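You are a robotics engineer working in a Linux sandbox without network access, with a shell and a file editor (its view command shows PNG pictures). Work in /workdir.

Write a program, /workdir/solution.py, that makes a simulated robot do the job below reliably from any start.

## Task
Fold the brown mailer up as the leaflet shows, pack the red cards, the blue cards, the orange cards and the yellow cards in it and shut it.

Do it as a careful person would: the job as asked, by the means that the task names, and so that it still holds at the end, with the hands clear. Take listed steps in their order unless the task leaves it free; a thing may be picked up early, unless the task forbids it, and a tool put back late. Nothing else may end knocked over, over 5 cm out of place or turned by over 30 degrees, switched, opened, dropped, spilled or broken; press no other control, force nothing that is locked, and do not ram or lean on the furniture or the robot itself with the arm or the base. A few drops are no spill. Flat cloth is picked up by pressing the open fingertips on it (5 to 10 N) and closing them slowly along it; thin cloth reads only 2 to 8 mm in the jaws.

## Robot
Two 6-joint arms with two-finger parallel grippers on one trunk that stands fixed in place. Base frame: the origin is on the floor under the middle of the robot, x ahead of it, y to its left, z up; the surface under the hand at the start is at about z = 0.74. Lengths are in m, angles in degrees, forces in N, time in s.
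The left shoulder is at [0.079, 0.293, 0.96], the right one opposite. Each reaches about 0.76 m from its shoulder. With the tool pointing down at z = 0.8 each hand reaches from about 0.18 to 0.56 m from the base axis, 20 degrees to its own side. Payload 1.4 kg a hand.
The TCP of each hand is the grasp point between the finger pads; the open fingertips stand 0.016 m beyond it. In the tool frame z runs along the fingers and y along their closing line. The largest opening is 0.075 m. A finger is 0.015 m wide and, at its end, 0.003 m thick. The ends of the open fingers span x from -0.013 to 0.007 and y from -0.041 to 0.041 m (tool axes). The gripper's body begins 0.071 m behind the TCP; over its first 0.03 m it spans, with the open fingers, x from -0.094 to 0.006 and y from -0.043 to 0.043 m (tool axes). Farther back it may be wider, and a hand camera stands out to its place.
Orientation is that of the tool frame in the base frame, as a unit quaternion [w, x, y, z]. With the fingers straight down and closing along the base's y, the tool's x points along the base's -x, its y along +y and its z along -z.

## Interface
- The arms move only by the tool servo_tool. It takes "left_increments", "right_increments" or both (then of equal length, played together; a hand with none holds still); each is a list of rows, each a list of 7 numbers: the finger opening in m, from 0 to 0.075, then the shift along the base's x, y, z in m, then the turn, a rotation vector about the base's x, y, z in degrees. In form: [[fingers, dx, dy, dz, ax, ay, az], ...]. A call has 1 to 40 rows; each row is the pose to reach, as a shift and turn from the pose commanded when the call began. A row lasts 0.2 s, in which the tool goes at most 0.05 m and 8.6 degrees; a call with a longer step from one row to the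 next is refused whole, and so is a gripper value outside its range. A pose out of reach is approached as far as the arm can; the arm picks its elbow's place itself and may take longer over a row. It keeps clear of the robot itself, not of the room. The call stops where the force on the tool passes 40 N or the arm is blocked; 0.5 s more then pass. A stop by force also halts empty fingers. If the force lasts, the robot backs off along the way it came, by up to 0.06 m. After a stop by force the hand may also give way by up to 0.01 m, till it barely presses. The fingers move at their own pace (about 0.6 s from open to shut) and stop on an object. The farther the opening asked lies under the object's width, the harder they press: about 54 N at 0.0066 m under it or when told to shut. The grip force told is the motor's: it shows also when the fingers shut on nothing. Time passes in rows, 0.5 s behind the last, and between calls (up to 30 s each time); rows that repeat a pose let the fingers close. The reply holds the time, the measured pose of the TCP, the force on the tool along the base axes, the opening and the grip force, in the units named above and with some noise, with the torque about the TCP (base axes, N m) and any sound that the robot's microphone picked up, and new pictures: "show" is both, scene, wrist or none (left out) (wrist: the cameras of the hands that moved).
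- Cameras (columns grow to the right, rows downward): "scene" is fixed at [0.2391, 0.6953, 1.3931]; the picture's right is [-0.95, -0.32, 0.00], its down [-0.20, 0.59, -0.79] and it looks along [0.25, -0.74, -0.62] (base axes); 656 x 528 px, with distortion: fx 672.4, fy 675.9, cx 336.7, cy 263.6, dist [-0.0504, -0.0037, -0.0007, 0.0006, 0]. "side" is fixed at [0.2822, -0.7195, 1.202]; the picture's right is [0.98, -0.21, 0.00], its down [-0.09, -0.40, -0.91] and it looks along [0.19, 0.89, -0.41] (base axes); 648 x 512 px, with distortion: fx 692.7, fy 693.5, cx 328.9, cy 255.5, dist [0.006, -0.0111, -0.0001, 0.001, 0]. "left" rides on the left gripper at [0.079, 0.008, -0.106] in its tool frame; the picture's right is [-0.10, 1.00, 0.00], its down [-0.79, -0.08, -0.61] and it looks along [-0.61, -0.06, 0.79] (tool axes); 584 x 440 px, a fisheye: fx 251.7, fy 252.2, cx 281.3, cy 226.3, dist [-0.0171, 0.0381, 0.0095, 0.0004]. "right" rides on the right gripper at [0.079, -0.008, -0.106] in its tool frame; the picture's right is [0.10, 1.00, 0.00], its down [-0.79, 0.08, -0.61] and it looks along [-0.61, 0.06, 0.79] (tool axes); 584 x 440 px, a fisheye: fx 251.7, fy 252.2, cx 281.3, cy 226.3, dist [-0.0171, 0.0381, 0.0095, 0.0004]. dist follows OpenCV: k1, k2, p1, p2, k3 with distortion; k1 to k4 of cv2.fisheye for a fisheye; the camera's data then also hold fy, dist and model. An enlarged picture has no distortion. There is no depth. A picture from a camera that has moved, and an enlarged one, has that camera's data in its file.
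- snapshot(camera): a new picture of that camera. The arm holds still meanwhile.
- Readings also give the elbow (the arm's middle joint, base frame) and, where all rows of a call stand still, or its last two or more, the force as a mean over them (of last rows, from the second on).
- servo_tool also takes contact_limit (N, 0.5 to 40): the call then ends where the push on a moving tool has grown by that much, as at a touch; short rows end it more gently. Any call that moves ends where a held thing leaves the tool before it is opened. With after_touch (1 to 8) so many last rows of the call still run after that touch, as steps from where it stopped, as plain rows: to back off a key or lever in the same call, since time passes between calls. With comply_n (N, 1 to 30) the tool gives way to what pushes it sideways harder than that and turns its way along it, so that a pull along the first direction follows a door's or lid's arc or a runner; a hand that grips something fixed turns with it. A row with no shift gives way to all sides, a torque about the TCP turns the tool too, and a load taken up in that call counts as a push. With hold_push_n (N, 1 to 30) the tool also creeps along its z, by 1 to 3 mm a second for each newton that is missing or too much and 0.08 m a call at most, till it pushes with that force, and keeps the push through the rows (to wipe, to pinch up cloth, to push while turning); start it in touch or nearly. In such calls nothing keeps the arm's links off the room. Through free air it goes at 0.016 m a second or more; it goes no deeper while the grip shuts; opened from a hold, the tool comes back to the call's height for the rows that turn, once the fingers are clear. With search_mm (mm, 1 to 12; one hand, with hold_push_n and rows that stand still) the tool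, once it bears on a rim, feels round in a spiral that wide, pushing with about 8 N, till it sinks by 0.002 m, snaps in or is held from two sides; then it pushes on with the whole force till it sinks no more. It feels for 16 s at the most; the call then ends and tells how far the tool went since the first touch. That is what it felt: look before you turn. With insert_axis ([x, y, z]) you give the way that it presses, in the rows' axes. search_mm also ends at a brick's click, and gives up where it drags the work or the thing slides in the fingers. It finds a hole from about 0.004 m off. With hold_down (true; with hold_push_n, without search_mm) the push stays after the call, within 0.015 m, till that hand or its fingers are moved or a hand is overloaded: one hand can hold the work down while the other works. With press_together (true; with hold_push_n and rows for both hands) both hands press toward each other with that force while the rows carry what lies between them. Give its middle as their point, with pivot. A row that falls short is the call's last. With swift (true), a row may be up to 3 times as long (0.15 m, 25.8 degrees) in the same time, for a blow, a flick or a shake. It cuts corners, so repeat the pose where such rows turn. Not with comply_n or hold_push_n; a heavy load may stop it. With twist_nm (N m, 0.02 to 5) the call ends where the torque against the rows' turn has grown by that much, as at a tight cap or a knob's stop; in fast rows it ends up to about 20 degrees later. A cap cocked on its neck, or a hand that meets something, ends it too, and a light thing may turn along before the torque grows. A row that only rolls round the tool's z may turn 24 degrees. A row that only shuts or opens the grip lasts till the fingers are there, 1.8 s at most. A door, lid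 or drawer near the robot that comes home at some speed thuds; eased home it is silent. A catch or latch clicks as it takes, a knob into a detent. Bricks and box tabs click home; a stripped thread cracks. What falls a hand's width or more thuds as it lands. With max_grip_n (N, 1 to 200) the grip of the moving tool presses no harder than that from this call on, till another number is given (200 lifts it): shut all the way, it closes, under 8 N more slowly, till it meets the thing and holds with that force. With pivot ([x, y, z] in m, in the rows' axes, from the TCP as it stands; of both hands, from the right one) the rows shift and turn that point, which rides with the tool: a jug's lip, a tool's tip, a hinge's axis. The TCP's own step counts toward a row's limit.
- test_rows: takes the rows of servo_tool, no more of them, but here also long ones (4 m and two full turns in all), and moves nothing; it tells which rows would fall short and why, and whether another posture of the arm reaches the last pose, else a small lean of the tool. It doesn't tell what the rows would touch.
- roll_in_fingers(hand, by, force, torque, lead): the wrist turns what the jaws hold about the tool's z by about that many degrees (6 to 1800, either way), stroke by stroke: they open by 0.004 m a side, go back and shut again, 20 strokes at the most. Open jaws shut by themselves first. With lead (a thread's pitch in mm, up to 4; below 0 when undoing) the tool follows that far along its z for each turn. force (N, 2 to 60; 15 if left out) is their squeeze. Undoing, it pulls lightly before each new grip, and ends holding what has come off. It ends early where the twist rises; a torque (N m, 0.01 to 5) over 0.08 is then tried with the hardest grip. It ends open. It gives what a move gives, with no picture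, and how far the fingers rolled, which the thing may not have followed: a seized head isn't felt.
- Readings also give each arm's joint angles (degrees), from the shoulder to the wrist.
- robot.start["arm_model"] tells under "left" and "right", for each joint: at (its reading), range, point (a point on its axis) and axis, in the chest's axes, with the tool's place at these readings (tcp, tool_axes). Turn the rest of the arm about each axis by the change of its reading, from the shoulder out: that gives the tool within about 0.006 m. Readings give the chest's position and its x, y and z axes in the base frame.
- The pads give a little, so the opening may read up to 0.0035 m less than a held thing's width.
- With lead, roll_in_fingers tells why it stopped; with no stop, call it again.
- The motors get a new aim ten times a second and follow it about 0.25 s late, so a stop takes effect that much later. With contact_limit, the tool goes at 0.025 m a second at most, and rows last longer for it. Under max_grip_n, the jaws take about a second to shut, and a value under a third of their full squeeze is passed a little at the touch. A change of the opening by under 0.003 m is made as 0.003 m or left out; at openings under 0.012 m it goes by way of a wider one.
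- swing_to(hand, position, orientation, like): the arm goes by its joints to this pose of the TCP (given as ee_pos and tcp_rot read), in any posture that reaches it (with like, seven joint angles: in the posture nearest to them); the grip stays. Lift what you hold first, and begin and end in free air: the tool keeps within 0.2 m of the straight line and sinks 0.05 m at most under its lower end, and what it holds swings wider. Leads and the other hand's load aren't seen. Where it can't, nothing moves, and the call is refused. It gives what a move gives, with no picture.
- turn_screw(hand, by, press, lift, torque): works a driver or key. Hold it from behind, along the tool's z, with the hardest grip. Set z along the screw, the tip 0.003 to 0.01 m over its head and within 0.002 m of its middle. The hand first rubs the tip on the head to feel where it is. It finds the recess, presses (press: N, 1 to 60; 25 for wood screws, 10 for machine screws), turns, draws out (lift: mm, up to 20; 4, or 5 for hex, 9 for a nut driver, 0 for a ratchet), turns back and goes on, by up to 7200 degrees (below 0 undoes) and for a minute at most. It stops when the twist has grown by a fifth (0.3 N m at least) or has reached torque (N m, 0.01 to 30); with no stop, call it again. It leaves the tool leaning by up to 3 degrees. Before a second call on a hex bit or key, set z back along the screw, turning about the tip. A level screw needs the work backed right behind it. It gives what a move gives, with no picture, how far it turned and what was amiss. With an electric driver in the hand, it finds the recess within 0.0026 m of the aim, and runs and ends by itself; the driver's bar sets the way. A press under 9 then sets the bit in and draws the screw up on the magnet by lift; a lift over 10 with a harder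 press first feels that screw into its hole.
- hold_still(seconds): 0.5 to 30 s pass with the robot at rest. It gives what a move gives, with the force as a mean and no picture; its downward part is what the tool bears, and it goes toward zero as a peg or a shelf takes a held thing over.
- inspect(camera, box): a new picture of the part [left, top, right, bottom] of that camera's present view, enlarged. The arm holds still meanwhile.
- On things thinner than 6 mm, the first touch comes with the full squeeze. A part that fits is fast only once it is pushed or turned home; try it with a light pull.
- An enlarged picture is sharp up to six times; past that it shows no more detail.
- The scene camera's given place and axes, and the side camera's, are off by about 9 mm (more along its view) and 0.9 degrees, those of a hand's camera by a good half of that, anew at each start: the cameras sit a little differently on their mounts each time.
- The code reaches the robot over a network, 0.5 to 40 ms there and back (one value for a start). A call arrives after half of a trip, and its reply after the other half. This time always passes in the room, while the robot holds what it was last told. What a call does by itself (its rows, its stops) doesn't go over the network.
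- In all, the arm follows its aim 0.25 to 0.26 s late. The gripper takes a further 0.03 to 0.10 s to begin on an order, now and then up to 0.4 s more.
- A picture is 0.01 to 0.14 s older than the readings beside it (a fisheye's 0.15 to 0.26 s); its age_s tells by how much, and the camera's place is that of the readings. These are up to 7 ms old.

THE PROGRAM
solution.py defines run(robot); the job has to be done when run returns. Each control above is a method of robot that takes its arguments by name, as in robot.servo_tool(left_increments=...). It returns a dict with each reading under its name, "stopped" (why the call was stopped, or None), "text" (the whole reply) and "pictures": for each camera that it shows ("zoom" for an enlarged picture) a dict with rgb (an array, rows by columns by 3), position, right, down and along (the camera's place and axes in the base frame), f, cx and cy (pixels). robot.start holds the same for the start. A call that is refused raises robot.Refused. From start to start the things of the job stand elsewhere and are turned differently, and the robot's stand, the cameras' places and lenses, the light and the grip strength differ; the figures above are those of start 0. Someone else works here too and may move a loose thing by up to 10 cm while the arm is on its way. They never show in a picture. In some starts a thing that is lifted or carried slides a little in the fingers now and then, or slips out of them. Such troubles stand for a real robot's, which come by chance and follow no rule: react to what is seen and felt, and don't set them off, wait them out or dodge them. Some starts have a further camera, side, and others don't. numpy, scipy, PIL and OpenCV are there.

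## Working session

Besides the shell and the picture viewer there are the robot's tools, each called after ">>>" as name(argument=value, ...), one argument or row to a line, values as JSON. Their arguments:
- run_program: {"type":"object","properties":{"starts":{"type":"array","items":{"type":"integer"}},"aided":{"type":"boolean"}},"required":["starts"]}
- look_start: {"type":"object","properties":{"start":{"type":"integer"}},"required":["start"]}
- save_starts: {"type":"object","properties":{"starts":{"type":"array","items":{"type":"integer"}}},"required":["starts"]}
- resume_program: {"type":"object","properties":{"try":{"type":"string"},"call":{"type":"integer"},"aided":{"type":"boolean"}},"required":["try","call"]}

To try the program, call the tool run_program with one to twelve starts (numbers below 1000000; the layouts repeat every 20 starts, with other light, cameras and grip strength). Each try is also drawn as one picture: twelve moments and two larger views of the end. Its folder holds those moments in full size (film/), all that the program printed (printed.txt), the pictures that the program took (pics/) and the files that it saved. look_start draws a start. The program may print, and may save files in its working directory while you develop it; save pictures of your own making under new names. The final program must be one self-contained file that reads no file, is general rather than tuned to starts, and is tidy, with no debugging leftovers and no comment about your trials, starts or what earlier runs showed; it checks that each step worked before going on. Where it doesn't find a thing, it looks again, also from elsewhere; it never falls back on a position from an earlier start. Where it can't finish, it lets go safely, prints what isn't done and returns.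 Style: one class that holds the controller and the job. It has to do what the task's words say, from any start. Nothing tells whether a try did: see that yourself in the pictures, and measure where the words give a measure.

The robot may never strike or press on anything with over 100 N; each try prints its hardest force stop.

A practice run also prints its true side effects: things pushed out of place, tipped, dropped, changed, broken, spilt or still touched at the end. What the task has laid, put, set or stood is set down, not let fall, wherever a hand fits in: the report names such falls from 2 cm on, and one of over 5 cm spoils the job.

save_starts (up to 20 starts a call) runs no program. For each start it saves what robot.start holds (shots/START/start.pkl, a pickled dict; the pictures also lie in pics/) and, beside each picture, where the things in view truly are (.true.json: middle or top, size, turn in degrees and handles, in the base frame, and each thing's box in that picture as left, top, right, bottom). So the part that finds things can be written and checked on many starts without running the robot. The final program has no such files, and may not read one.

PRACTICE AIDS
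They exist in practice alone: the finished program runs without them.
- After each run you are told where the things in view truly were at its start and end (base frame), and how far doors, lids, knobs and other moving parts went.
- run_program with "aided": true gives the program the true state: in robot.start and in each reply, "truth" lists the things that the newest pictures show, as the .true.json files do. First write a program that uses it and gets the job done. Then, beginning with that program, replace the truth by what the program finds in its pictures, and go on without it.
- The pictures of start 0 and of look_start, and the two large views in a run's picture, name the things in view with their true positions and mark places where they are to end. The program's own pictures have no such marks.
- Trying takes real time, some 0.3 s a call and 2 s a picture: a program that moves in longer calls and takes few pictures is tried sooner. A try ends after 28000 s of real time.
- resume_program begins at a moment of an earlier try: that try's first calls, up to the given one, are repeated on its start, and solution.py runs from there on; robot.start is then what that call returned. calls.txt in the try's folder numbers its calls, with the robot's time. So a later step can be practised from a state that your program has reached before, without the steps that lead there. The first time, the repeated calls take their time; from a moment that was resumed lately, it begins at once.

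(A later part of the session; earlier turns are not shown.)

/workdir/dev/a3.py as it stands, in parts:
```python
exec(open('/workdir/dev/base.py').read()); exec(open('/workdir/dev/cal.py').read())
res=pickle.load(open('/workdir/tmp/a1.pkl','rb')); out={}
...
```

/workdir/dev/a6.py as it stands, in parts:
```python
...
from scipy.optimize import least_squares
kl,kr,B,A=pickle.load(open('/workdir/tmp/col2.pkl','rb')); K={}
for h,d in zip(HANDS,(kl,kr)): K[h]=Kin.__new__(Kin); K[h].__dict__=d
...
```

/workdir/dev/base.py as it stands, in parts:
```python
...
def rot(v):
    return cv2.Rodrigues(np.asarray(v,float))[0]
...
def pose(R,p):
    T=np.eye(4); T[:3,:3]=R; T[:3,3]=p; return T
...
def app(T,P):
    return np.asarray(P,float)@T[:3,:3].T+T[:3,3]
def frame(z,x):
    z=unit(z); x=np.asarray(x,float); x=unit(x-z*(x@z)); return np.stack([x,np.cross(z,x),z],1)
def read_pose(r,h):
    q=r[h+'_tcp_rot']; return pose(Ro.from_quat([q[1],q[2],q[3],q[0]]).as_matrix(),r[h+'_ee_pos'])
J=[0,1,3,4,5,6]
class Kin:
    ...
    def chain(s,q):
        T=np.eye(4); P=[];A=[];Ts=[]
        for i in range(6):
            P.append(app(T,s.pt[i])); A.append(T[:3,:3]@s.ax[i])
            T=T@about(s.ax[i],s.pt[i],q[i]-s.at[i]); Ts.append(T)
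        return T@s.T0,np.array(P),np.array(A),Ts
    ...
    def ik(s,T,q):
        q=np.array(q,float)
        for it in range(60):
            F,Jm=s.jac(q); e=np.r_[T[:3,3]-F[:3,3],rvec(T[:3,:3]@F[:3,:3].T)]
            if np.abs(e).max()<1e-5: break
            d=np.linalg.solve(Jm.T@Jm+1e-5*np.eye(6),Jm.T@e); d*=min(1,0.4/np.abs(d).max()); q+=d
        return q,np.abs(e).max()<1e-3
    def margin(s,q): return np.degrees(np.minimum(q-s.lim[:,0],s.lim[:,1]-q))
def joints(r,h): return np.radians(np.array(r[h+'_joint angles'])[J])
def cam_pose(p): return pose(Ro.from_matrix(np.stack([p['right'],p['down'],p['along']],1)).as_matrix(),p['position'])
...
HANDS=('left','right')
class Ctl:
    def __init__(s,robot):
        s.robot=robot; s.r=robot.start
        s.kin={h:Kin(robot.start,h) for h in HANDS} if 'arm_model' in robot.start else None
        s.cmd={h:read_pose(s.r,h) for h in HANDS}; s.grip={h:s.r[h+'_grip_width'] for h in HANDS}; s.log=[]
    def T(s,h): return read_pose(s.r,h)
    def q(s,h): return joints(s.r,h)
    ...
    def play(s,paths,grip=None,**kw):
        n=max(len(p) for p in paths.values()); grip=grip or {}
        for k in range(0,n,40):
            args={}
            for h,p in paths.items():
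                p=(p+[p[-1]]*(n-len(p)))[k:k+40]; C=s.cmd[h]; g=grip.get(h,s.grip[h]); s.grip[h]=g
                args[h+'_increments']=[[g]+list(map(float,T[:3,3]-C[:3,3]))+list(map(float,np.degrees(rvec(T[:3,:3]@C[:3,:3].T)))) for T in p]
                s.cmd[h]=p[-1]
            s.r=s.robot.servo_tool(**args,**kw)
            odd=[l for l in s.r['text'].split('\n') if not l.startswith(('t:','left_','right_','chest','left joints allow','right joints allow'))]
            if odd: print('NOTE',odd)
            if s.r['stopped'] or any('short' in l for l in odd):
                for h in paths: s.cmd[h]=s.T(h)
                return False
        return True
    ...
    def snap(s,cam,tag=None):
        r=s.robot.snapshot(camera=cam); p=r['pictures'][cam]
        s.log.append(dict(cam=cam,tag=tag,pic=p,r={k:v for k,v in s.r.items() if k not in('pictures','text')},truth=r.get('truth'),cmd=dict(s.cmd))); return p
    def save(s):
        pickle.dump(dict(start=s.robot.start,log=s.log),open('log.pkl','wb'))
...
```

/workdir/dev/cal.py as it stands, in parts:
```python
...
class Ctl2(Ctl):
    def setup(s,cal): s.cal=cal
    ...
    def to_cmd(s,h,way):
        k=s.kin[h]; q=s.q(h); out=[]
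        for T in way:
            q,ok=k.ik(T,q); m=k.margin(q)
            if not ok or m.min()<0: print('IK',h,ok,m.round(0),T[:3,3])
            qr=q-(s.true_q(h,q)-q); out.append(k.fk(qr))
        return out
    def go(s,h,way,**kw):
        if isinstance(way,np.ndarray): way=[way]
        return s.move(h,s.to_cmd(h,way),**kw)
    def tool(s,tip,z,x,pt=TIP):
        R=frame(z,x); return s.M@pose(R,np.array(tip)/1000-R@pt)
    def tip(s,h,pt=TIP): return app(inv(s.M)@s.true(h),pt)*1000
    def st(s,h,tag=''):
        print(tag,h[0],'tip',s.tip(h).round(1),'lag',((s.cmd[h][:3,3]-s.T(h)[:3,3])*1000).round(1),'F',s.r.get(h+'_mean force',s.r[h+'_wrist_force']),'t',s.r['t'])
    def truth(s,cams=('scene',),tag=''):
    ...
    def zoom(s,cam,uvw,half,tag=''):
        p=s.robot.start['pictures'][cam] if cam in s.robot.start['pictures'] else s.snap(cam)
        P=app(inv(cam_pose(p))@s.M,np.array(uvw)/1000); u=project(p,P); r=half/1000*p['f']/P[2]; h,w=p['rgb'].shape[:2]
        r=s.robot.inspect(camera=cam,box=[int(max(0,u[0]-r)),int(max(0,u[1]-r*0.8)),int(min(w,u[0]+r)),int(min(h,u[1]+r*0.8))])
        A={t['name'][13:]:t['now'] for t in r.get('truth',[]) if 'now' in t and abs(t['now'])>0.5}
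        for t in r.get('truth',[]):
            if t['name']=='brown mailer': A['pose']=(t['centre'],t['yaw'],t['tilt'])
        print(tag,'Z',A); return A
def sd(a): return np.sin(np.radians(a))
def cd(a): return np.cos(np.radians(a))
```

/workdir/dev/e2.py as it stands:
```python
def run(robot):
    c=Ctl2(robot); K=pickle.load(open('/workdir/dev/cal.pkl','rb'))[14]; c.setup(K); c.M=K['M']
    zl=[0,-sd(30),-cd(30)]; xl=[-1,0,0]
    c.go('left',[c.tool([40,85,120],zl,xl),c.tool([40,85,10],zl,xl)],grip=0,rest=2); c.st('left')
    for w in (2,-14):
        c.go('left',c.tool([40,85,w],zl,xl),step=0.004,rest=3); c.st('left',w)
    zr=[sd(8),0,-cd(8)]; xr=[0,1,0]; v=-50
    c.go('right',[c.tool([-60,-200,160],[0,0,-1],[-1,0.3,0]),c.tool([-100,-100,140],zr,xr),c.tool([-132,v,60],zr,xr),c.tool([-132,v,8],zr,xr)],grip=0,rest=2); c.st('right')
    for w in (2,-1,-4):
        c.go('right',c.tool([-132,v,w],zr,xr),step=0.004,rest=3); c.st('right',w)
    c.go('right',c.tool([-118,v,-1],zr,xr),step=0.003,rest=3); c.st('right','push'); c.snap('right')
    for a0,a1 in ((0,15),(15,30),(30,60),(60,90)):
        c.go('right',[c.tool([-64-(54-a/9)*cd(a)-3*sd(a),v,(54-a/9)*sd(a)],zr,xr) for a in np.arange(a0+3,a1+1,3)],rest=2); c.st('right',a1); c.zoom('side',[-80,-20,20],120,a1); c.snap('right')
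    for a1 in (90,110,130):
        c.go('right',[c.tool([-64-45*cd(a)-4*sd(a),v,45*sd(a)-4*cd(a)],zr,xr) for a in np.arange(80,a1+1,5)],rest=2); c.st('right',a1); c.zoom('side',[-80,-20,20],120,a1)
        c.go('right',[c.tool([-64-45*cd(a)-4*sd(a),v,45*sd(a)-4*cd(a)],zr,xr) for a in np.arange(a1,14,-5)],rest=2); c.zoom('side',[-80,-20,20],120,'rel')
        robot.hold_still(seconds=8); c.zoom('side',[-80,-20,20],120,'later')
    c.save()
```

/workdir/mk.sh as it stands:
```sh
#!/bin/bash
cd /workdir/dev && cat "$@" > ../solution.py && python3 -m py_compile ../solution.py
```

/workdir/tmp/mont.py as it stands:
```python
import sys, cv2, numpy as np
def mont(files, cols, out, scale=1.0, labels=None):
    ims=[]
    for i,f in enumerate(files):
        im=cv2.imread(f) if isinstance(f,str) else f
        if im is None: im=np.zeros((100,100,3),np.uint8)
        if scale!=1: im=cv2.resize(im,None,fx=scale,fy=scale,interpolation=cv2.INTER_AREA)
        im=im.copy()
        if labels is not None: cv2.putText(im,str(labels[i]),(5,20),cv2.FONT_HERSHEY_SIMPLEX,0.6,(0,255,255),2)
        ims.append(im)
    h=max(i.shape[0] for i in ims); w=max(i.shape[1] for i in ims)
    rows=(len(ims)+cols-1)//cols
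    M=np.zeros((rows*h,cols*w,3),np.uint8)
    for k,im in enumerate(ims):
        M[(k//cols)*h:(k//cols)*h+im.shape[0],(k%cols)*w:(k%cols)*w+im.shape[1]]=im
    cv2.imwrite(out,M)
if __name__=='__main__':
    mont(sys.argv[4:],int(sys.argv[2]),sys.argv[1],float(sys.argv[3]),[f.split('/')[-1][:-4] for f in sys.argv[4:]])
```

>>> run_program(
  starts=[14],
  aided=true,
)

```text
start 14: the program ran to its end; ended at 52 s after 39 calls; force stops 0; side effects: mailer is still touched; picture: runs/007_start14/film.png
truly, at the start (base frame, m): brown mailer middle [0.387, -0.012, 0.741], turned -91.0 degrees; red cards middle [0.493, 0.213, 0.749], turned 0.0 degrees; brown mailer inside top [0.391, -0.012, 0.743], turned -91.0 degrees; blue cards middle [0.595, -0.2, 0.749], turned 2.0 degrees; orange cards middle [0.585, 0.191, 0.749], turned 10.0 degrees; yellow cards middle [0.673, -0.243, 0.749], turned -17.0 degrees; pink ticket roll middle [0.288, -0.433, 0.755], turned -65.0 degrees; pink ticket roll middle [0.36, -0.432, 0.755], turned -15.0 degrees; pink ticket roll middle [0.422, -0.388, 0.755], turned 10.0 degrees; pink ticket roll middle [0.284, -0.36, 0.755], turned -90.0 degrees; pink ticket roll middle [0.356, -0.358, 0.755], turned -40.0 degrees; peg stand middle [0.547, -0.39, 0.767], turned -90.0 degrees; brown mailer right inner wall middle [0.384, -0.198, 0.741], turned to 0.0 degrees (shut 90.0, open 0.0); brown mailer left inner wall middle [0.391, 0.175, 0.741], turned to 0.0 degrees (shut 90.0, open 0.0); brown mailer right wall top middle [0.385, -0.167, 0.741], turned to 0.0 degrees (shut 90.0, open 0.0); brown mailer left wall top middle [0.39, 0.143, 0.741], turned to 0.0 degrees (shut 90.0, open 0.0)
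truly, at the end (base frame, m): brown mailer middle [0.389, -0.014, 0.741], turned -91.0 degrees; red cards middle [0.493, 0.213, 0.749], turned 0.0 degrees; brown mailer inside top [0.393, -0.014, 0.743], turned -91.0 degrees; blue cards middle [0.595, -0.2, 0.749], turned 2.0 degrees; orange cards middle [0.585, 0.191, 0.749], turned 10.0 degrees; yellow cards middle [0.673, -0.243, 0.749], turned -17.0 degrees; brown mailer left outer wall middle [0.391, 0.108, 0.742], turned to 0.0 degrees (shut 90.0, open 0.0); brown mailer left back ear middle [0.482, 0.103, 0.742], turned to 0.0 degrees (shut 90.0, open 0.0); brown mailer left wall top middle [0.391, 0.141, 0.742], turned to -0.0 degrees (shut 90.0, open 0.0); brown mailer left inner wall middle [0.391, 0.173, 0.742], turned to -0.0 degrees (shut 90.0, open 0.0); brown mailer right front ear middle [0.296, -0.132, 0.742], turned to -0.0 degrees (shut 90.0, open 0.0); brown mailer back wall middle [0.482, -0.015, 0.741], turned to -0.0 degrees (shut 90.0, open 0.0); brown mailer front wall middle [0.297, -0.013, 0.742], turned to -0.0 degrees (shut 90.0, open 0.0); brown mailer left front ear middle [0.299, 0.105, 0.742], turned to 0.0 degrees (shut 90.0, open 0.0); brown mailer right outer wall middle [0.388, -0.137, 0.742], turned to -0.0 degrees (shut 90.0, open 0.0); brown mailer left lid wing middle [0.577, 0.088, 0.742], turned to 0.0 degrees (shut 90.0, open 0.0)
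truly, parts that move: brown mailer right inner wall turns from 90 (shut) to 0 (open) degrees: 0 at the start, 0 to 0 on the way, 0 at the end; brown mailer left inner wall turns from 90 (shut) to 0 (open) degrees: 0 at the start, 0 to 0 on the way, -0 at the end; brown mailer right wall top turns from 90 (shut) to 0 (open) degrees: 0 at the start, 0 to 0 on the way, 0 at the end; brown mailer left wall top turns from 90 (shut) to 0 (open) degrees: 0 at the start, 0 to 0 on the way, -0 at the end; brown mailer left outer wall turns from 90 (shut) to 0 (open) degrees: 0 at the start, 0 to 0 on the way, 0 at the end; brown mailer left back ear turns from 90 (shut) to 0 (open) degrees: 0 at the start, 0 to 0 on the way, 0 at the end; brown mailer back wall turns from 90 (shut) to 0 (open) degrees: -0 at the start, -0 to -0 on the way, -0 at the end; brown mailer left front ear turns from 90 (shut) to 0 (open) degrees: -0 at the start, -0 to -0 on the way, 0 at the end
7  0.7998]
IK right True [134.  96.  52.  60.  83. -11.] [ 0.3301 -0.0577  0.7983]
IK right True [135.  95.  52.  60.  83. -11.] [ 0.3336 -0.0578  0.7965]
IK right True [135.  94.  53.  60.  83. -11.] [ 0.3369 -0.0578  0.7944]
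NOTE ['right hand out of reach, approached as far as the arm can: row 1 (row 1: joint 6 at its end (1 is at the shoulder); short by 0.022 m and 2.0 degrees)']
130 r tip [-87.8 -94.7  91.2] lag [0. 0. 0.] F [-0.4, -0.8, 1.0] t 42.8
130 Z {'pose': ([0.389, -0.014, 0.741], -91.0, 0)}
IK right True [135.  94.  53.  60.  83. -11.] [ 0.3369 -0.0578  0.7944]
IK right True [135.  95.  52.  60.  83. -11.] [ 0.3336 -0.0578  0.7965]
IK right True [134.  96.  52.  60.  83. -11.] [ 0.3301 -0.0577  0.7983]
IK right True [134.  96.  51.  59.  83. -12.] [ 0.3265 -0.0577  0.7998]
IK right True [133.  97.  51.  59.  83. -12.] [ 0.3227 -0.0576  0.801 ]
IK right True [133.  98.  50.  59.  83. -13.] [ 0.3189 -0.0576  0.8018]
IK right True [132.  98.  49.  60.  83. -13.] [ 0.3149 -0.0575  0.8024]
IK right True [132.  99.  48.  60.  83. -14.] [ 0.311  -0.0575  0.8025]
IK right True [131.  99.  48.  60.  83. -14.] [ 0.3071 -0.0574  0.8023]
IK right True [131. 100.  47.  60.  83. -15.] [ 0.3032 -0.0573  0.8018]
IK right True [130. 100.  46.  61.  82. -15.] [ 0.2993 -0.0573  0.801 ]
IK right True [130. 100.  45.  61.  82. -16.] [ 0.2956 -0.0572  0.7998]
IK right True [129. 101.  45.  61.  82. -16.] [ 0.2919 -0.0572  0.7983]
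IK right True [129. 101.  44.  62.  82. -17.] [ 0.2884 -0.0571  0.7964]
IK right True [128. 101.  43.  63.  82. -17.] [ 0.2851 -0.0571  0.7943]
IK right True [128. 101.  43.  63.  82. -18.] [ 0.282  -0.057   0.7919]
IK right True [127. 100.  42.  64.  82. -18.] [ 0.2791 -0.057   0.7892]
IK right True [127. 100.  41.  65.  82. -19.] [ 0.2764 -0.0569  0.7863]
IK right True [127. 100.  41.  66.  82. -19.] [ 0.274  -0.0569  0.7832]
IK right True [126. 100.  40.  67.  82. -19.] [ 0.2719 -0.0569  0.7799]
IK right True [126.  99.  40.  68.  82. -20.] [ 0.2701 -0.0568  0.7764]
IK right True [126.  98.  39.  69.  82. -20.] [ 0.2686 -0.0568  0.7727]
IK right True [126.  98.  39.  70.  82. -20.] [ 0.2674 -0.0568  0.769 ]
IK right True [126.  97.  38.  71.  82. -20.] [ 0.2666 -0.0568  0.7651]
NOTE ['right hand out of reach, approached as far as the arm can: row 1 (row 1: joint 6 at its end (1 is at the shoulder); short by 0.019 m and 2.0 degrees)']
rel Z {'pose': ([0.389, -0.014, 0.741], -91.0, 0)}
later Z {'pose': ([0.389, -0.014, 0.741], -91.0, 0)}
```

```bash
cd /workdir && cat > dev/mock.py <<'E'
import sys,io,contextlib
src=open('/workdir/solution.py').read(); G={'__name__':'sol'}; exec(src,G); globals().update({k:v for k,v in G.items() if k!='__name__'})
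SP=np.array([(0,.09,0,-.118,.018),(0,.04,0,-.125,.007),(0,-.044,0,-.105,.028),(0,-.044,0,-.135,.028),(0,-.003,.038,-.085,.01),(0,-.003,-.038,-.085,.01),(0,-.078,.035,-.088,.01),(0,-.078,-.035,-.088,.01),(0,-.088,0,-.066,.01),(0,-.002,.02,-.06,.009),(0,-.002,-.02,-.06,.009),(0,-.003,0,.008,.007),(0,-.01,0,-.02,.013),(0,-.03,0,-.05,.02),(0,-.085,0,-.11,.013),
 (1,0,0,-.03,.028),(2,.04,0,-.07,.028),(2,.07,0,-.07,.03),(2,.04,0,-.03,.028),(2,0,0,0,.036),(3,0,0,-.06,.03),(3,0,0,-.12,.03),(3,0,0,-.18,.03)])
def spheres(k,q,h,g=0):
    T,P,Ax,_=k.chain(q)
    if h=='right': Ax=Ax*np.array([1,1,1,1,-1,-1])[:,None]
    F=[T,pose(frame(-Ax[5],-Ax[4]),P[5]),pose(frame(np.cross(Ax[4],Ax[3]),Ax[4]),P[3]),pose(frame(P[3]-P[2],Ax[3]),P[3])]
    C=[app(F[int(s[0])],s[1:4]+np.array([0,(np.sign(s[2]) if i in (9,10) else 0)*g/2,0])) for i,s in enumerate(SP)]; return np.array(C)
def d_body(c):
    dx=c[:,0]-0.157; dz=np.maximum(0.79-c[:,2],c[:,2]-0.852); d=np.hypot(np.maximum(dx,0),np.maximum(dz,0))+np.minimum(np.maximum(dx,dz),0)-SP[:,4]; return d.min(),int(d.argmin())
def d_arms(a,b):
    d=np.linalg.norm(a[:,None]-b,axis=-1)-SP[:,4,None]-SP[:,4]; return d.min(),tuple(map(int,np.unravel_index(d.argmin(),d.shape)))
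def d_table(c):
    d=c[:,2]-SP[:,4]-0.74; d[11:13]=1; return d.min(),int(d.argmin())
class Mock:
    class Refused(Exception): pass
    def __init__(s,start):
        s.start=start; s.k={h:Kin(start,h) for h in HANDS}; s.q={h:joints(start,h) for h in HANDS}; s.T={h:read_pose(start,h) for h in HANDS}; s.g={h:start[h+'_grip_width'] for h in HANDS}; s.t=0; s.n=0
    def reply(s):
        r=dict(stopped=None,text='t: 0',t=round(s.t,1),pictures=dict(s.start['pictures'],zoom=s.start['pictures']['scene']),truth=[])
        for h in HANDS:
            T=s.T[h]; q=Ro.from_matrix(T[:3,:3]).as_quat(); r[h+'_ee_pos']=T[:3,3].tolist(); r[h+'_tcp_rot']=[q[3],*q[:3]]; r[h+'_wrist_force']=[0,0,0]; r[h+'_grip_width']=s.g[h]; r[h+'_finger_force']=0
            r[h+'_joint angles']=list(np.insert(np.degrees(s.q[h]),2,0))
        return r
    def servo_tool(s,**kw):
        s.n+=1; R={h:kw[h+'_increments'] for h in HANDS if h+'_increments' in kw}; T0=dict(s.T); worst={}
        def note(k,v,x):
            if k not in worst or v<worst[k][0]: worst[k]=(round(float(v),3),x)
        for i in range(len(next(iter(R.values())))):
            s.t+=0.2
            for h,rows in R.items():
                r=rows[i]; s.g[h]=r[0]; s.T[h]=pose(rot(np.radians(r[4:]))@T0[h][:3,:3],T0[h][:3,3]+r[1:4]); s.q[h],ok=s.k[h].ik(s.T[h],s.q[h]); m=s.k[h].margin(s.q[h])
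                if not ok or m.min()<4: note('ik '+h,m.min() if ok else -99,(i,'j%d'%(m.argmin()+1)))
            c={h:spheres(s.k[h],s.q[h],h,s.g[h]) for h in HANDS}
            for h in R:
                for n,f in (('body',d_body),('table',d_table)):
                    d,j=f(c[h])
                    if d<0.004: note(n+' '+h,d,(i,j))
            d,j=d_arms(c['left'],c['right'])
            if d<0.004: note('arms',d,(i,j))
        s.t+=0.5
        if worst: print('!! call',s.n,worst,file=sys.stderr)
        return s.reply()
    def other(s,**kw): s.n+=1; return s.reply()
    snapshot=inspect=hold_still=test_rows=other
if __name__=='__main__':
    import os; os.chdir('/workdir/tmp')
    st=pickle.load(open('/workdir/dev/cal.pkl','rb'))[int(sys.argv[1])]['start']
    with contextlib.redirect_stdout(io.StringIO()) as o: G['run'](Mock(st))
    if len(sys.argv)>2: print(o.getvalue())
    print('dry run done')
E
python3 - <<'E'
s=open('/workdir/dev/cal.py').read()
s=s.replace("            if not ok or m.min()<0: print('IK',h,ok,m.round(0),T[:3,3])\n","")
open('/workdir/dev/cal.py','w').write(s)
s=open('/workdir/dev/e2.py').read()
s=s.replace("xr=[0,1,0]; v=-50","xr=[0,-1,0]; v=-70").replace("[-1,0.3,0]","[-1,-0.3,0]")
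open('/workdir/dev/e2.py','w').write(s)
E
./mk.sh base.py cal.py e2.py; python3 dev/mock.py 14
```

```text
dry run done
```

>>> run_program(
  starts=[14],
  aided=true,
)

```text
start 14: the program ran to its end; ended at 80 s after 39 calls; force stops 0; side effects: mailer is still touched; picture: runs/008_start14/film.png
truly, at the start (base frame, m): brown mailer middle [0.387, -0.012, 0.741], turned -91.0 degrees; red cards middle [0.493, 0.213, 0.749], turned 0.0 degrees; brown mailer inside top [0.391, -0.012, 0.743], turned -91.0 degrees; blue cards middle [0.595, -0.2, 0.749], turned 2.0 degrees; orange cards middle [0.585, 0.191, 0.749], turned 10.0 degrees; yellow cards middle [0.673, -0.243, 0.749], turned -17.0 degrees; pink ticket roll middle [0.288, -0.433, 0.755], turned -65.0 degrees; pink ticket roll middle [0.36, -0.432, 0.755], turned -15.0 degrees; pink ticket roll middle [0.422, -0.388, 0.755], turned 10.0 degrees; pink ticket roll middle [0.284, -0.36, 0.755], turned -90.0 degrees; pink ticket roll middle [0.356, -0.358, 0.755], turned -40.0 degrees; peg stand middle [0.547, -0.39, 0.767], turned -90.0 degrees; brown mailer right inner wall middle [0.384, -0.198, 0.741], turned to 0.0 degrees (shut 90.0, open 0.0); brown mailer left inner wall middle [0.391, 0.175, 0.741], turned to 0.0 degrees (shut 90.0, open 0.0); brown mailer right wall top middle [0.385, -0.167, 0.741], turned to 0.0 degrees (shut 90.0, open 0.0); brown mailer left wall top middle [0.39, 0.143, 0.741], turned to 0.0 degrees (shut 90.0, open 0.0)
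truly, at the end (base frame, m): brown mailer middle [0.389, -0.013, 0.741], turned -91.0 degrees; red cards middle [0.493, 0.213, 0.749], turned 0.0 degrees; brown mailer inside top [0.393, -0.013, 0.743], turned -91.0 degrees; blue cards middle [0.595, -0.2, 0.749], turned 2.0 degrees; orange cards middle [0.585, 0.191, 0.749], turned 10.0 degrees; yellow cards middle [0.673, -0.243, 0.749], turned -17.0 degrees; brown mailer left outer wall middle [0.391, 0.109, 0.742], turned to 0.0 degrees (shut 90.0, open 0.0); brown mailer right front ear middle [0.296, -0.131, 0.742], turned to -0.0 degrees (shut 90.0, open 0.0); brown mailer left back ear middle [0.482, 0.104, 0.742], turned to 0.0 degrees (shut 90.0, open 0.0); brown mailer left wall top middle [0.391, 0.141, 0.742], turned to -0.0 degrees (shut 90.0, open 0.0); brown mailer front wall middle [0.297, -0.012, 0.742], turned to 0.0 degrees (shut 90.0, open 0.0); brown mailer left inner wall middle [0.391, 0.173, 0.742], turned to -0.0 degrees (shut 90.0, open 0.0); brown mailer back wall middle [0.483, -0.014, 0.741], turned to -0.0 degrees (shut 90.0, open 0.0); brown mailer right outer wall middle [0.388, -0.136, 0.742], turned to -0.0 degrees (shut 90.0, open 0.0); brown mailer left front ear middle [0.299, 0.106, 0.742], turned to -0.0 degrees (shut 90.0, open 0.0); brown mailer right wall top middle [0.388, -0.168, 0.741], turned to -0.0 degrees (shut 90.0, open 0.0)
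truly, parts that move: brown mailer right inner wall turns from 90 (shut) to 0 (open) degrees: 0 at the start, 0 to 0 on the way, -0 at the end; brown mailer left inner wall turns from 90 (shut) to 0 (open) degrees: 0 at the start, 0 to 0 on the way, -0 at the end; brown mailer right wall top turns from 90 (shut) to 0 (open) degrees: 0 at the start, 0 to 0 on the way, -0 at the end; brown mailer left wall top turns from 90 (shut) to 0 (open) degrees: 0 at the start, 0 to 0 on the way, -0 at the end; brown mailer left outer wall turns from 90 (shut) to 0 (open) degrees: 0 at the start, 0 to 0 on the way, 0 at the end; brown mailer left back ear turns from 90 (shut) to 0 (open) degrees: 0 at the start, 0 to 0 on the way, 0 at the end; brown mailer back wall turns from 90 (shut) to 0 (open) degrees: -0 at the start, -0 to -0 on the way, -0 at the end; brown mailer left front ear turns from 90 (shut) to 0 (open) degrees: -0 at the start, -0 to -0 on the way, -0 at the end
 l tip [38.6 87.2 10.7] lag [ 1.1 -2.2 -0.8] F [0.09, -0.05, 0.87] t 4.8
2 l tip [38.4 86.7  3.6] lag [ 1.3 -1.7 -1.7] F [-2.37, 0.47, 1.12] t 6.5
-14 l tip [39.5 84.5 -3.3] lag [  0.2   0.5 -10.9] F [-2.98, 1.31, 3.96] t 8.7
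 r tip [-130.9  -68.6   10.2] lag [-1.2 -1.5 -2.3] F [0.04, 0.52, 1.04] t 15.2
2 r tip [-130.3  -68.6    3.3] lag [-1.8 -1.5 -1.4] F [-0.28, 0.39, 0.75] t 16.8
-1 r tip [-130.2  -68.3    2. ] lag [-2.  -1.9 -3.1] F [-0.61, -0.07, 3.93] t 18.1
-4 r tip [-130.3  -68.2    1.9] lag [-1.9 -2.  -6.1] F [-0.37, -0.13, 5.41] t 19.5
push r tip [-127.   -70.3    1.7] lag [ 8.7 -0.  -2.7] F [-3.42, -0.57, 2.85] t 21.6
15 r tip [-119.5  -69.9   10.5] lag [ 3.9 -0.3  3. ] F [-0.08, 0.12, -1.17] t 23.6
15 Z {'pose': ([0.389, -0.013, 0.741], -91.0, 0)}
30 r tip [-113.   -70.    23.7] lag [ 3.4 -0.2  1.6] F [-0.38, 0.31, -1.29] t 25.7
30 Z {'pose': ([0.389, -0.013, 0.741], -91.0, 0)}
60 r tip [-90.3 -69.4  40.6] lag [-0.2 -0.7  0.3] F [-1.94, -1.3, -0.02] t 28.7
60 Z {'pose': ([0.389, -0.013, 0.741], -91.0, 0)}
90 r tip [-67.  -69.4  44.3] lag [-0.1 -0.7 -0.4] F [-2.16, -1.48, 0.32] t 31.8
90 Z {'pose': ([0.389, -0.013, 0.741], -91.0, 0)}
90 r tip [-69.2 -70.2  45.2] lag [ 1.1  0.  -0.3] F [-1.76, -0.79, 0.04] t 33.4
90 Z {'pose': ([0.389, -0.013, 0.741], -91.0, 0)}
rel Z {'pose': ([0.389, -0.013, 0.741], -91.0, 0)}
later Z {'pose': ([0.389, -0.013, 0.741], -91.0, 0)}
110 r tip [-52.9 -69.7  45. ] lag [ 0.4 -0.5 -1.5] F [-2.82, -1.78, 0.46] t 48.8
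110 Z {'pose': ([0.389, -0.013, 0.741], -91.0, 0)}
rel Z {'pose': ([0.389, -0.013, 0.741], -91.0, 0)}
later Z {'pose': ([0.389, -0.013, 0.741], -91.0, 0)}
130 r tip [-38.9 -71.1  39.1] lag [ 0.6  0.8 -2.2] F [-1.61, -1.49, 0.85] t 65.8
130 Z {'pose': ([0.389, -0.013, 0.741], -91.0, 0)}
rel Z {'pose': ([0.389, -0.013, 0.741], -91.0, 0)}
later Z {'pose': ([0.389, -0.013, 0.741], -91.0, 0)}
```

```bash
cd /workdir && ls runs/008_start14/pics | grep png | tr '\n' ' '; cd runs/008_start14/pics; python3 /workdir/tmp/mont.py /workdir/tmp/m1.png 3 0.8 $(ls *right.png | sed -n 2,4p) $(ls *zoom.png | head -3)
```

```text
000_left.png 000_right.png 000_scene.png 000_side.png 012_right.png 014_zoom.png 015_right.png 017_zoom.png 018_right.png 021_zoom.png 022_right.png 024_zoom.png 025_right.png 027_zoom.png 030_zoom.png 033_zoom.png 035_zoom.png 038_zoom.png 041_zoom.png 043_zoom.png 046_zoom.png 049_zoom.png 
```

View /workdir/tmp/m1.png

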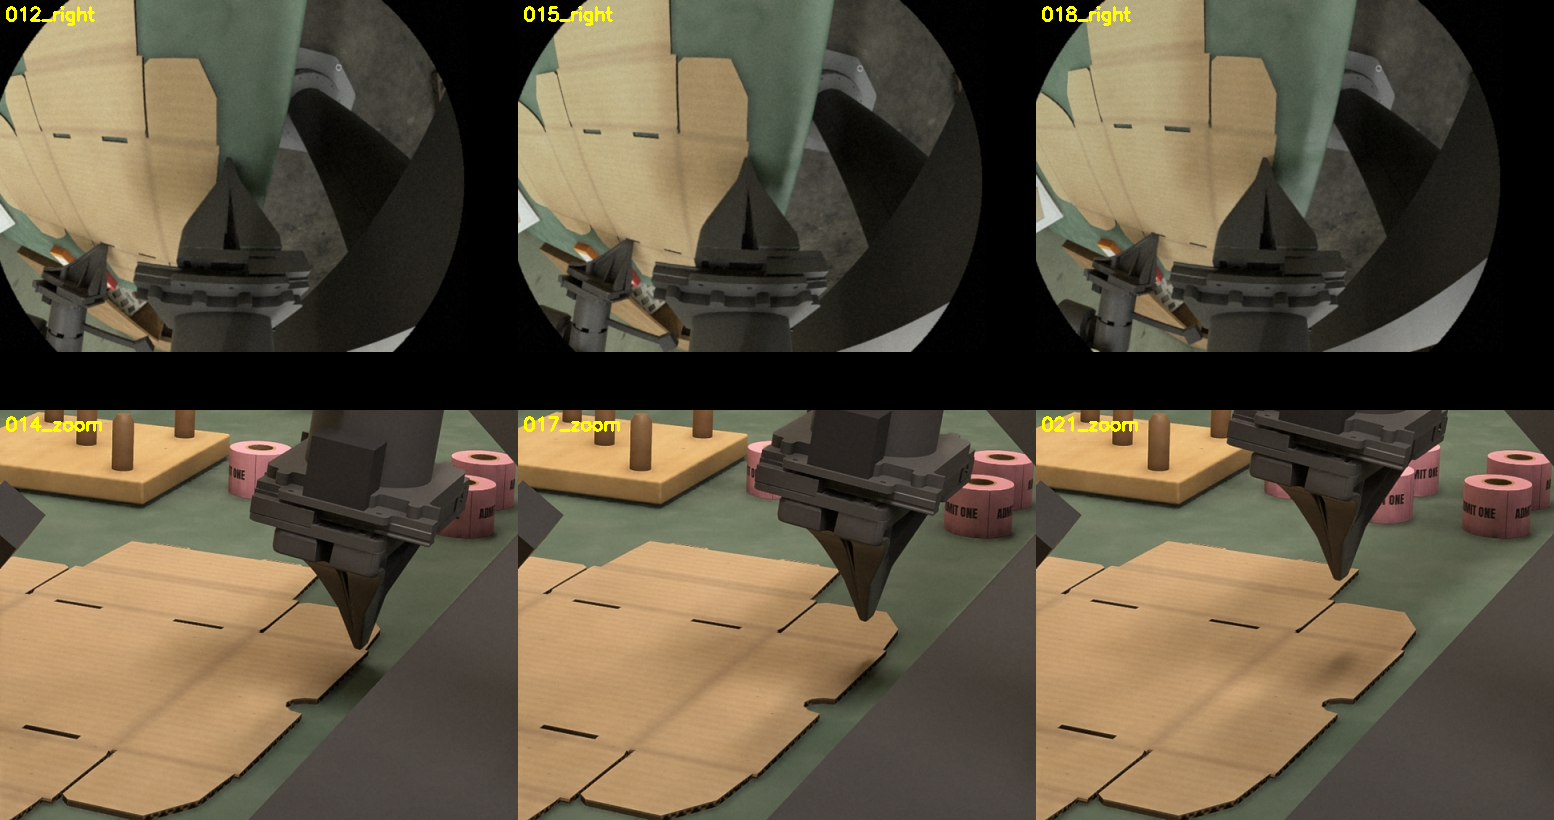

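```bash
cd /workdir && cat > dev/e2.py <<'E'
def run(robot):
    c=Ctl2(robot); K=pickle.load(open('/workdir/dev/cal.pkl','rb'))[14]; c.setup(K); c.M=K['M']
    zl=[0,-sd(30),-cd(30)]; xl=[-1,0,0]
    c.go('left',[c.tool([40,60,120],zl,xl),c.tool([40,60,10],zl,xl)],grip=0,rest=2)
    c.go('left',c.tool([40,60,-22],zl,xl),step=0.004,rest=3); c.st('left')
    zr=[sd(8),0,-cd(8)]; xr=[0,-1,0]; v=-70
    Z=lambda t:c.zoom('side',[-80,-20,20],120,t)
    c.go('right',[c.tool([-60,-200,160],[0,0,-1],[-1,-0.3,0]),c.tool([-100,-100,140],zr,xr),c.tool([-128,v,60],zr,xr),c.tool([-128,v,8],zr,xr)],grip=0,rest=2)
    c.go('right',c.tool([-128,v,-1],zr,xr),step=0.004,rest=3); c.st('right')
    c.go('right',c.tool([-108,v,1],zr,xr),step=0.003,rest=3); c.st('right','push'); c.snap('right')
    R=46
    for a0,a1 in ((0,9),(9,18),(18,30),(30,60),(60,90)):
        c.go('right',[c.tool([-64-R*cd(a)-3*sd(a),v,1+R*sd(a)],zr,xr) for a in np.arange(a0+3,a1+1,3)],rest=2); c.st('right',a1); A=Z(a1); c.snap('right')
        if a1>=30 and 'front wall' not in A: return
    for a1 in (90,110,130,150):
        c.go('right',[c.tool([-64-45*cd(a)-4*sd(a),v,45*sd(a)-4*cd(a)],zr,xr) for a in np.arange(80,a1+1,5)],rest=2); c.st('right',a1); Z(a1)
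        c.go('right',[c.tool([-64-45*cd(a)-4*sd(a),v,45*sd(a)-4*cd(a)],zr,xr) for a in np.arange(a1,14,-5)],rest=2); Z('rel')
        robot.hold_still(seconds=8); Z('later')
    c.save()
E
./mk.sh base.py cal.py e2.py; python3 dev/mock.py 14
```

```text
dry run done
```

>>> run_program(
  starts=[14],
  aided=true,
)

```text
start 14: the program ran to its end; ended at 24 s after 15 calls; force stops 0; side effects: mailer is still touched; picture: runs/009_start14/film.png
truly, at the start (base frame, m): brown mailer middle [0.387, -0.012, 0.741], turned -91.0 degrees; red cards middle [0.493, 0.213, 0.749], turned 0.0 degrees; brown mailer inside top [0.391, -0.012, 0.743], turned -91.0 degrees; blue cards middle [0.595, -0.2, 0.749], turned 2.0 degrees; orange cards middle [0.585, 0.191, 0.749], turned 10.0 degrees; yellow cards middle [0.673, -0.243, 0.749], turned -17.0 degrees; pink ticket roll middle [0.288, -0.433, 0.755], turned -65.0 degrees; pink ticket roll middle [0.36, -0.432, 0.755], turned -15.0 degrees; pink ticket roll middle [0.422, -0.388, 0.755], turned 10.0 degrees; pink ticket roll middle [0.284, -0.36, 0.755], turned -90.0 degrees; pink ticket roll middle [0.356, -0.358, 0.755], turned -40.0 degrees; peg stand middle [0.547, -0.39, 0.767], turned -90.0 degrees; brown mailer right inner wall middle [0.384, -0.198, 0.741], turned to 0.0 degrees (shut 90.0, open 0.0); brown mailer left inner wall middle [0.391, 0.175, 0.741], turned to 0.0 degrees (shut 90.0, open 0.0); brown mailer right wall top middle [0.385, -0.167, 0.741], turned to 0.0 degrees (shut 90.0, open 0.0); brown mailer left wall top middle [0.39, 0.143, 0.741], turned to 0.0 degrees (shut 90.0, open 0.0)
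truly, at the end (base frame, m): brown mailer middle [0.392, -0.017, 0.741], turned -90.0 degrees; red cards middle [0.493, 0.213, 0.749], turned 0.0 degrees; brown mailer inside top [0.396, -0.017, 0.743], turned -90.0 degrees; blue cards middle [0.595, -0.2, 0.749], turned 2.0 degrees; orange cards middle [0.585, 0.191, 0.749], turned 10.0 degrees; yellow cards middle [0.673, -0.243, 0.749], turned -17.0 degrees; brown mailer right front ear middle [0.3, -0.135, 0.742], turned to 0.0 degrees (shut 90.0, open 0.0); brown mailer left outer wall middle [0.392, 0.105, 0.742], turned to 0.0 degrees (shut 90.0, open 0.0); brown mailer left back ear middle [0.484, 0.101, 0.742], turned to 0.0 degrees (shut 90.0, open 0.0); brown mailer front wall middle [0.299, -0.017, 0.742], turned to 0.1 degrees (shut 90.0, open 0.0); brown mailer back wall middle [0.485, -0.017, 0.741], turned to 0.0 degrees (shut 90.0, open 0.0); brown mailer left wall top middle [0.392, 0.138, 0.742], turned to -0.0 degrees (shut 90.0, open 0.0); brown mailer left inner wall middle [0.392, 0.17, 0.742], turned to -0.0 degrees (shut 90.0, open 0.0); brown mailer right outer wall middle [0.392, -0.14, 0.742], turned to 0.0 degrees (shut 90.0, open 0.0); brown mailer left front ear middle [0.3, 0.101, 0.742], turned to 0.0 degrees (shut 90.0, open 0.0); brown mailer right wall top middle [0.392, -0.172, 0.742], turned to -0.0 degrees (shut 90.0, open 0.0)
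truly, parts that move: brown mailer right inner wall turns from 90 (shut) to 0 (open) degrees: 0 at the start, 0 to 0 on the way, 0 at the end; brown mailer left inner wall turns from 90 (shut) to 0 (open) degrees: 0 at the start, 0 to 0 on the way, -0 at the end; brown mailer right wall top turns from 90 (shut) to 0 (open) degrees: 0 at the start, 0 to 0 on the way, -0 at the end; brown mailer left wall top turns from 90 (shut) to 0 (open) degrees: 0 at the start, 0 to 0 on the way, -0 at the end; brown mailer left outer wall turns from 90 (shut) to 0 (open) degrees: 0 at the start, 0 to 0 on the way, 0 at the end; brown mailer left back ear turns from 90 (shut) to 0 (open) degrees: 0 at the start, 0 to 0 on the way, 0 at the end; brown mailer back wall turns from 90 (shut) to 0 (open) degrees: -0 at the start, -0 to -0 on the way, 0 at the end; brown mailer left front ear turns from 90 (shut) to 0 (open) degrees: -0 at the start, -0 to -0 on the way, 0 at the end
 l tip [40.8 57.  -2. ] lag [ -1.    2.5 -20.1] F [-3.5, 2.88, 7.76] t 7.9
 r tip [-127.6  -69.6    1.9] lag [-0.5 -0.6 -3. ] F [-1.02, -1.62, 3.29] t 16.2
push r tip [-119.1  -72.5    1.6] lag [10.7  2.1 -0.5] F [-3.82, -0.99, 3.02] t 18.8
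9 r tip [-117.1  -73.5    3.6] lag [6.9 3.1 4.7] F [-0.63, -0.01, -2.43] t 20.4
9 Z {'pose': ([0.392, -0.017, 0.741], -90.0, 0)}
18 r tip [-111.6  -70.3   11.9] lag [2.7 0.1 3.3] F [-0.14, 0.82, -1.78] t 22.0
18 Z {'pose': ([0.392, -0.017, 0.741], -90.0, 0)}
30 r tip [-108.9  -69.6   21.7] lag [ 3.3 -0.6  2.3] F [-0.39, -0.35, -1.11] t 23.9
30 Z {'pose': ([0.392, -0.017, 0.741], -90.0, 0)}
```

```bash
cd /workdir && cat > dev/e4.py <<'E'
def run(robot):
    c=Ctl2(robot); K=pickle.load(open('/workdir/dev/cal.pkl','rb'))[14]; c.setup(K); c.M=K['M']
    zl=[0,-sd(15),-cd(15)]; xl=[-1,0,0]
    c.go('left',[c.tool([88,60,120],zl,xl),c.tool([88,60,10],zl,xl)],grip=0,rest=2)
    c.go('left',c.tool([88,60,-24],zl,xl),step=0.004,rest=3); c.st('left')
    g=0.04; pt=np.array([-0.003,-g/2,0.016]); u=88; xr=[-1,0,0]
    Z=lambda t:c.zoom('scene',[88,-130,20],90,t)
    c.go('right',c.tool([u,-160,120],[0,0,-1],xr,pt),grip=g)
    for tilt in (15,30,45):
        zr=[0,sd(tilt),-cd(tilt)]; P=lambda v,w:c.tool([u,v,w],zr,xr,pt)
        c.go('right',[P(-162,50),P(-162,10)],rest=2)
        c.go('right',P(-162,-3),step=0.004,rest=3); c.st('right',tilt)
        w0=c.tip('right',pt)[2]; print(c.tip('right',pt))
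        c.go('right',P(-132,w0-1),step=0.004,rest=3); c.st('right','push'); print(c.tip('right',pt)); c.snap('right')
        R=42
        for a0,a1 in ((0,12),(12,24),(24,45)):
            c.go('right',[P(-90-R*cd(a),w0+R*sd(a)*1.3) for a in np.arange(a0+3,a1+1,3)],rest=2); c.st('right',a1); print(c.tip('right',pt)); A=Z(a1); c.snap('right')
        c.go('right',[P(-175,45)],rest=2); A=Z('rel')
        if A.get('right back ear',0)>3: break
    c.save()
E
./mk.sh base.py cal.py e4.py; python3 dev/mock.py 14
```

```text
dry run done
```

>>> run_program(
  starts=[14],
  aided=true,
)

```text
start 14: the program ran to its end; ended at 54 s after 48 calls; force stops 0; side effects: mailer back is still touched; picture: runs/010_start14/film.png
truly, at the start (base frame, m): brown mailer middle [0.387, -0.012, 0.741], turned -91.0 degrees; red cards middle [0.493, 0.213, 0.749], turned 0.0 degrees; brown mailer inside top [0.391, -0.012, 0.743], turned -91.0 degrees; blue cards middle [0.595, -0.2, 0.749], turned 2.0 degrees; orange cards middle [0.585, 0.191, 0.749], turned 10.0 degrees; yellow cards middle [0.673, -0.243, 0.749], turned -17.0 degrees; pink ticket roll middle [0.288, -0.433, 0.755], turned -65.0 degrees; pink ticket roll middle [0.36, -0.432, 0.755], turned -15.0 degrees; pink ticket roll middle [0.422, -0.388, 0.755], turned 10.0 degrees; pink ticket roll middle [0.284, -0.36, 0.755], turned -90.0 degrees; pink ticket roll middle [0.356, -0.358, 0.755], turned -40.0 degrees; peg stand middle [0.547, -0.39, 0.767], turned -90.0 degrees; brown mailer right inner wall middle [0.384, -0.198, 0.741], turned to 0.0 degrees (shut 90.0, open 0.0); brown mailer left inner wall middle [0.391, 0.175, 0.741], turned to 0.0 degrees (shut 90.0, open 0.0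); brown mailer right wall top middle [0.385, -0.167, 0.741], turned to 0.0 degrees (shut 90.0, open 0.0); brown mailer left wall top middle [0.39, 0.143, 0.741], turned to 0.0 degrees (shut 90.0, open 0.0)
truly, at the end (base frame, m): brown mailer middle [0.389, -0.012, 0.742], turned -91.0 degrees; red cards middle [0.493, 0.213, 0.749], turned 0.0 degrees; brown mailer inside top [0.393, -0.012, 0.743], turned -91.0 degrees; blue cards middle [0.595, -0.2, 0.749], turned 2.0 degrees; orange cards middle [0.585, 0.191, 0.749], turned 10.0 degrees; yellow cards middle [0.673, -0.243, 0.749], turned -17.0 degrees; brown mailer left back ear middle [0.483, 0.104, 0.742], turned to 0.0 degrees (shut 90.0, open 0.0); brown mailer back wall middle [0.482, -0.014, 0.741], turned to -0.0 degrees (shut 90.0, open 0.0); brown mailer right back ear middle [0.478, -0.133, 0.742], turned to 0.5 degrees (shut 90.0, open 0.0); brown mailer left outer wall middle [0.392, 0.11, 0.742], turned to 0.0 degrees (shut 90.0, open 0.0); brown mailer left lid wing middle [0.577, 0.087, 0.742], turned to 0.0 degrees (shut 90.0, open 0.0); brown mailer right inner wall middle [0.385, -0.199, 0.742], turned to -0.0 degrees (shut 90.0, open 0.0); brown mailer right wall top middle [0.385, -0.167, 0.742], turned to -0.0 degrees (shut 90.0, open 0.0); brown mailer right outer wall middle [0.386, -0.135, 0.742], turned to -0.0 degrees (shut 90.0, open 0.0); brown mailer lid middle [0.573, -0.016, 0.741], turned to 0.0 degrees (shut 90.0, open 0.0); brown mailer left wall top middle [0.392, 0.143, 0.742], turned to -0.0 degrees (shut 90.0, open 0.0)
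truly, parts that move: brown mailer right inner wall turns from 90 (shut) to 0 (open) degrees: 0 at the start, 0 to 0 on the way, -0 at the end; brown mailer left inner wall turns from 90 (shut) to 0 (open) degrees: 0 at the start, 0 to 0 on the way, -0 at the end; brown mailer right wall top turns from 90 (shut) to 0 (open) degrees: 0 at the start, 0 to 0 on the way, -0 at the end; brown mailer left wall top turns from 90 (shut) to 0 (open) degrees: 0 at the start, 0 to 0 on the way, -0 at the end; brown mailer left back ear turns from 90 (shut) to 0 (open) degrees: 0 at the start, 0 to 0 on the way, 0 at the end; brown mailer back wall turns from 90 (shut) to 0 (open) degrees: -0 at the start, -0 to -0 on the way, -0 at the end; brown mailer left outer wall turns from 90 (shut) to 0 (open) degrees: 0 at the start, 0 to 0 on the way, 0 at the end; brown mailer left lid wing turns from 90 (shut) to 0 (open) degrees: 0 at the start, 0 to 0 on the way, 0 at the end
 l tip [87.6 59.3 -2.7] lag [  0.1   0.7 -21.5] F [-4.53, 2.7, 7.51] t 8.1
15 r tip [  89.1 -142.3    3.5] lag [-1.3 -0.5 -1.5] F [0.16, 0.46, 0.63] t 15.4
[  89.037  -161.6566   -1.5884]
push r tip [  88.5 -127.7    2.7] lag [-0.6 14.5 -0.1] F [-2.73, -3.58, 1.19] t 18.1
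[  88.4262 -147.1981   -1.7243]
12 r tip [  88.4 -127.5    7.1] lag [-0.6 15.1  7.8] F [1.78, -2.67, -1.09] t 19.9
[  88.3491 -146.9884    2.8238]
12 Z {'right back ear': 4.1, 'pose': ([0.388, -0.012, 0.742], -91.0, 0)}
24 r tip [  85.2 -112.6   20.6] lag [2.5 3.3 5.2] F [0.38, -0.01, -0.92] t 21.7
[  85.2411 -132.0262   15.7501]
24 Z {'pose': ([0.388, -0.012, 0.742], -91.0, 0)}
45 r tip [  85.7 -103.8   39.1] lag [2.  3.2 3.1] F [-0.73, -0.66, -0.66] t 24.2
[  85.7696 -123.2195   34.1393]
45 Z {'pose': ([0.388, -0.012, 0.742], -91.0, 0)}
rel Z {'pose': ([0.388, -0.012, 0.742], -91.0, 0)}
30 r tip [  88.7 -145.3    8.3] lag [-0.9  0.6 -1.5] F [-1.17, 0.42, 0.79] t 29.6
[  88.7096 -162.6858   -1.5926]
push r tip [  88.4 -130.     7.3] lag [-0.5 14.8 -0.1] F [-1.35, -4.31, 2.17] t 32.3
[  88.0269 -147.6939   -1.9836]
12 r tip [  87.9 -129.4   10.4] lag [ 0.  15.   9.1] F [1.69, -2.92, -1.39] t 34.1
[  87.6376 -147.1466    1.2815]
12 Z {'right back ear': 3.0, 'pose': ([0.389, -0.012, 0.742], -91.0, 0)}
24 r tip [  84.5 -114.2   23.9] lag [3.2 2.7 6.6] F [0.32, 0.23, -1.6] t 35.9
[  84.4816 -131.6683   14.2752]
24 Z {'pose': ([0.389, -0.012, 0.742], -91.0, 0)}
45 r tip [  85.9 -105.3   41.6] lag [1.9 2.6 5.2] F [-0.15, -0.25, -1.03] t 38.4
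[  85.7685 -122.7994   31.9638]
45 Z {'pose': ([0.389, -0.012, 0.742], -91.0, 0)}
rel Z {'pose': ([0.389, -0.012, 0.742], -91.0, 0)}
45 r tip [  88.  -147.9   12.1] lag [-0.2  0.1 -1.1] F [-2.09, 0.27, 1.14] t 43.7
[  87.953  -162.0865   -2.0034]
push r tip [  92.3 -132.5   12. ] lag [-4.2 14.4 -1.3] F [1.2, -5.65, 1.93] t 46.5
[  91.9712 -147.009    -1.7003]
12 r tip [  90.  -131.3   14.7] lag [-2.1 14.   8.4] F [0.23, -3.89, -1.2] t 48.3
[  89.6943 -146.1047    1.1829]
12 Z {'pose': ([0.389, -0.012, 0.742], -91.0, 0)}
24 r tip [  87.  -116.9   29.5] lag [0.8 2.3 4.6] F [3.11, 0.04, -1.62] t 50.1
[  87.0016 -131.2814   15.6926]
24 Z {'pose': ([0.389, -0.012, 0.742], -91.0, 0)}
45 r tip [  86.7 -109.    44.4] lag [1.1 3.2 6.1] F [-0.1, -0.32, -1.08] t 52.5
[  86.5976 -123.4086   30.5441]
45 Z {'pose': ([0.389, -0.012, 0.742], -91.0, 0)}
rel Z {'pose': ([0.389, -0.012, 0.742], -91.0, 0)}
```

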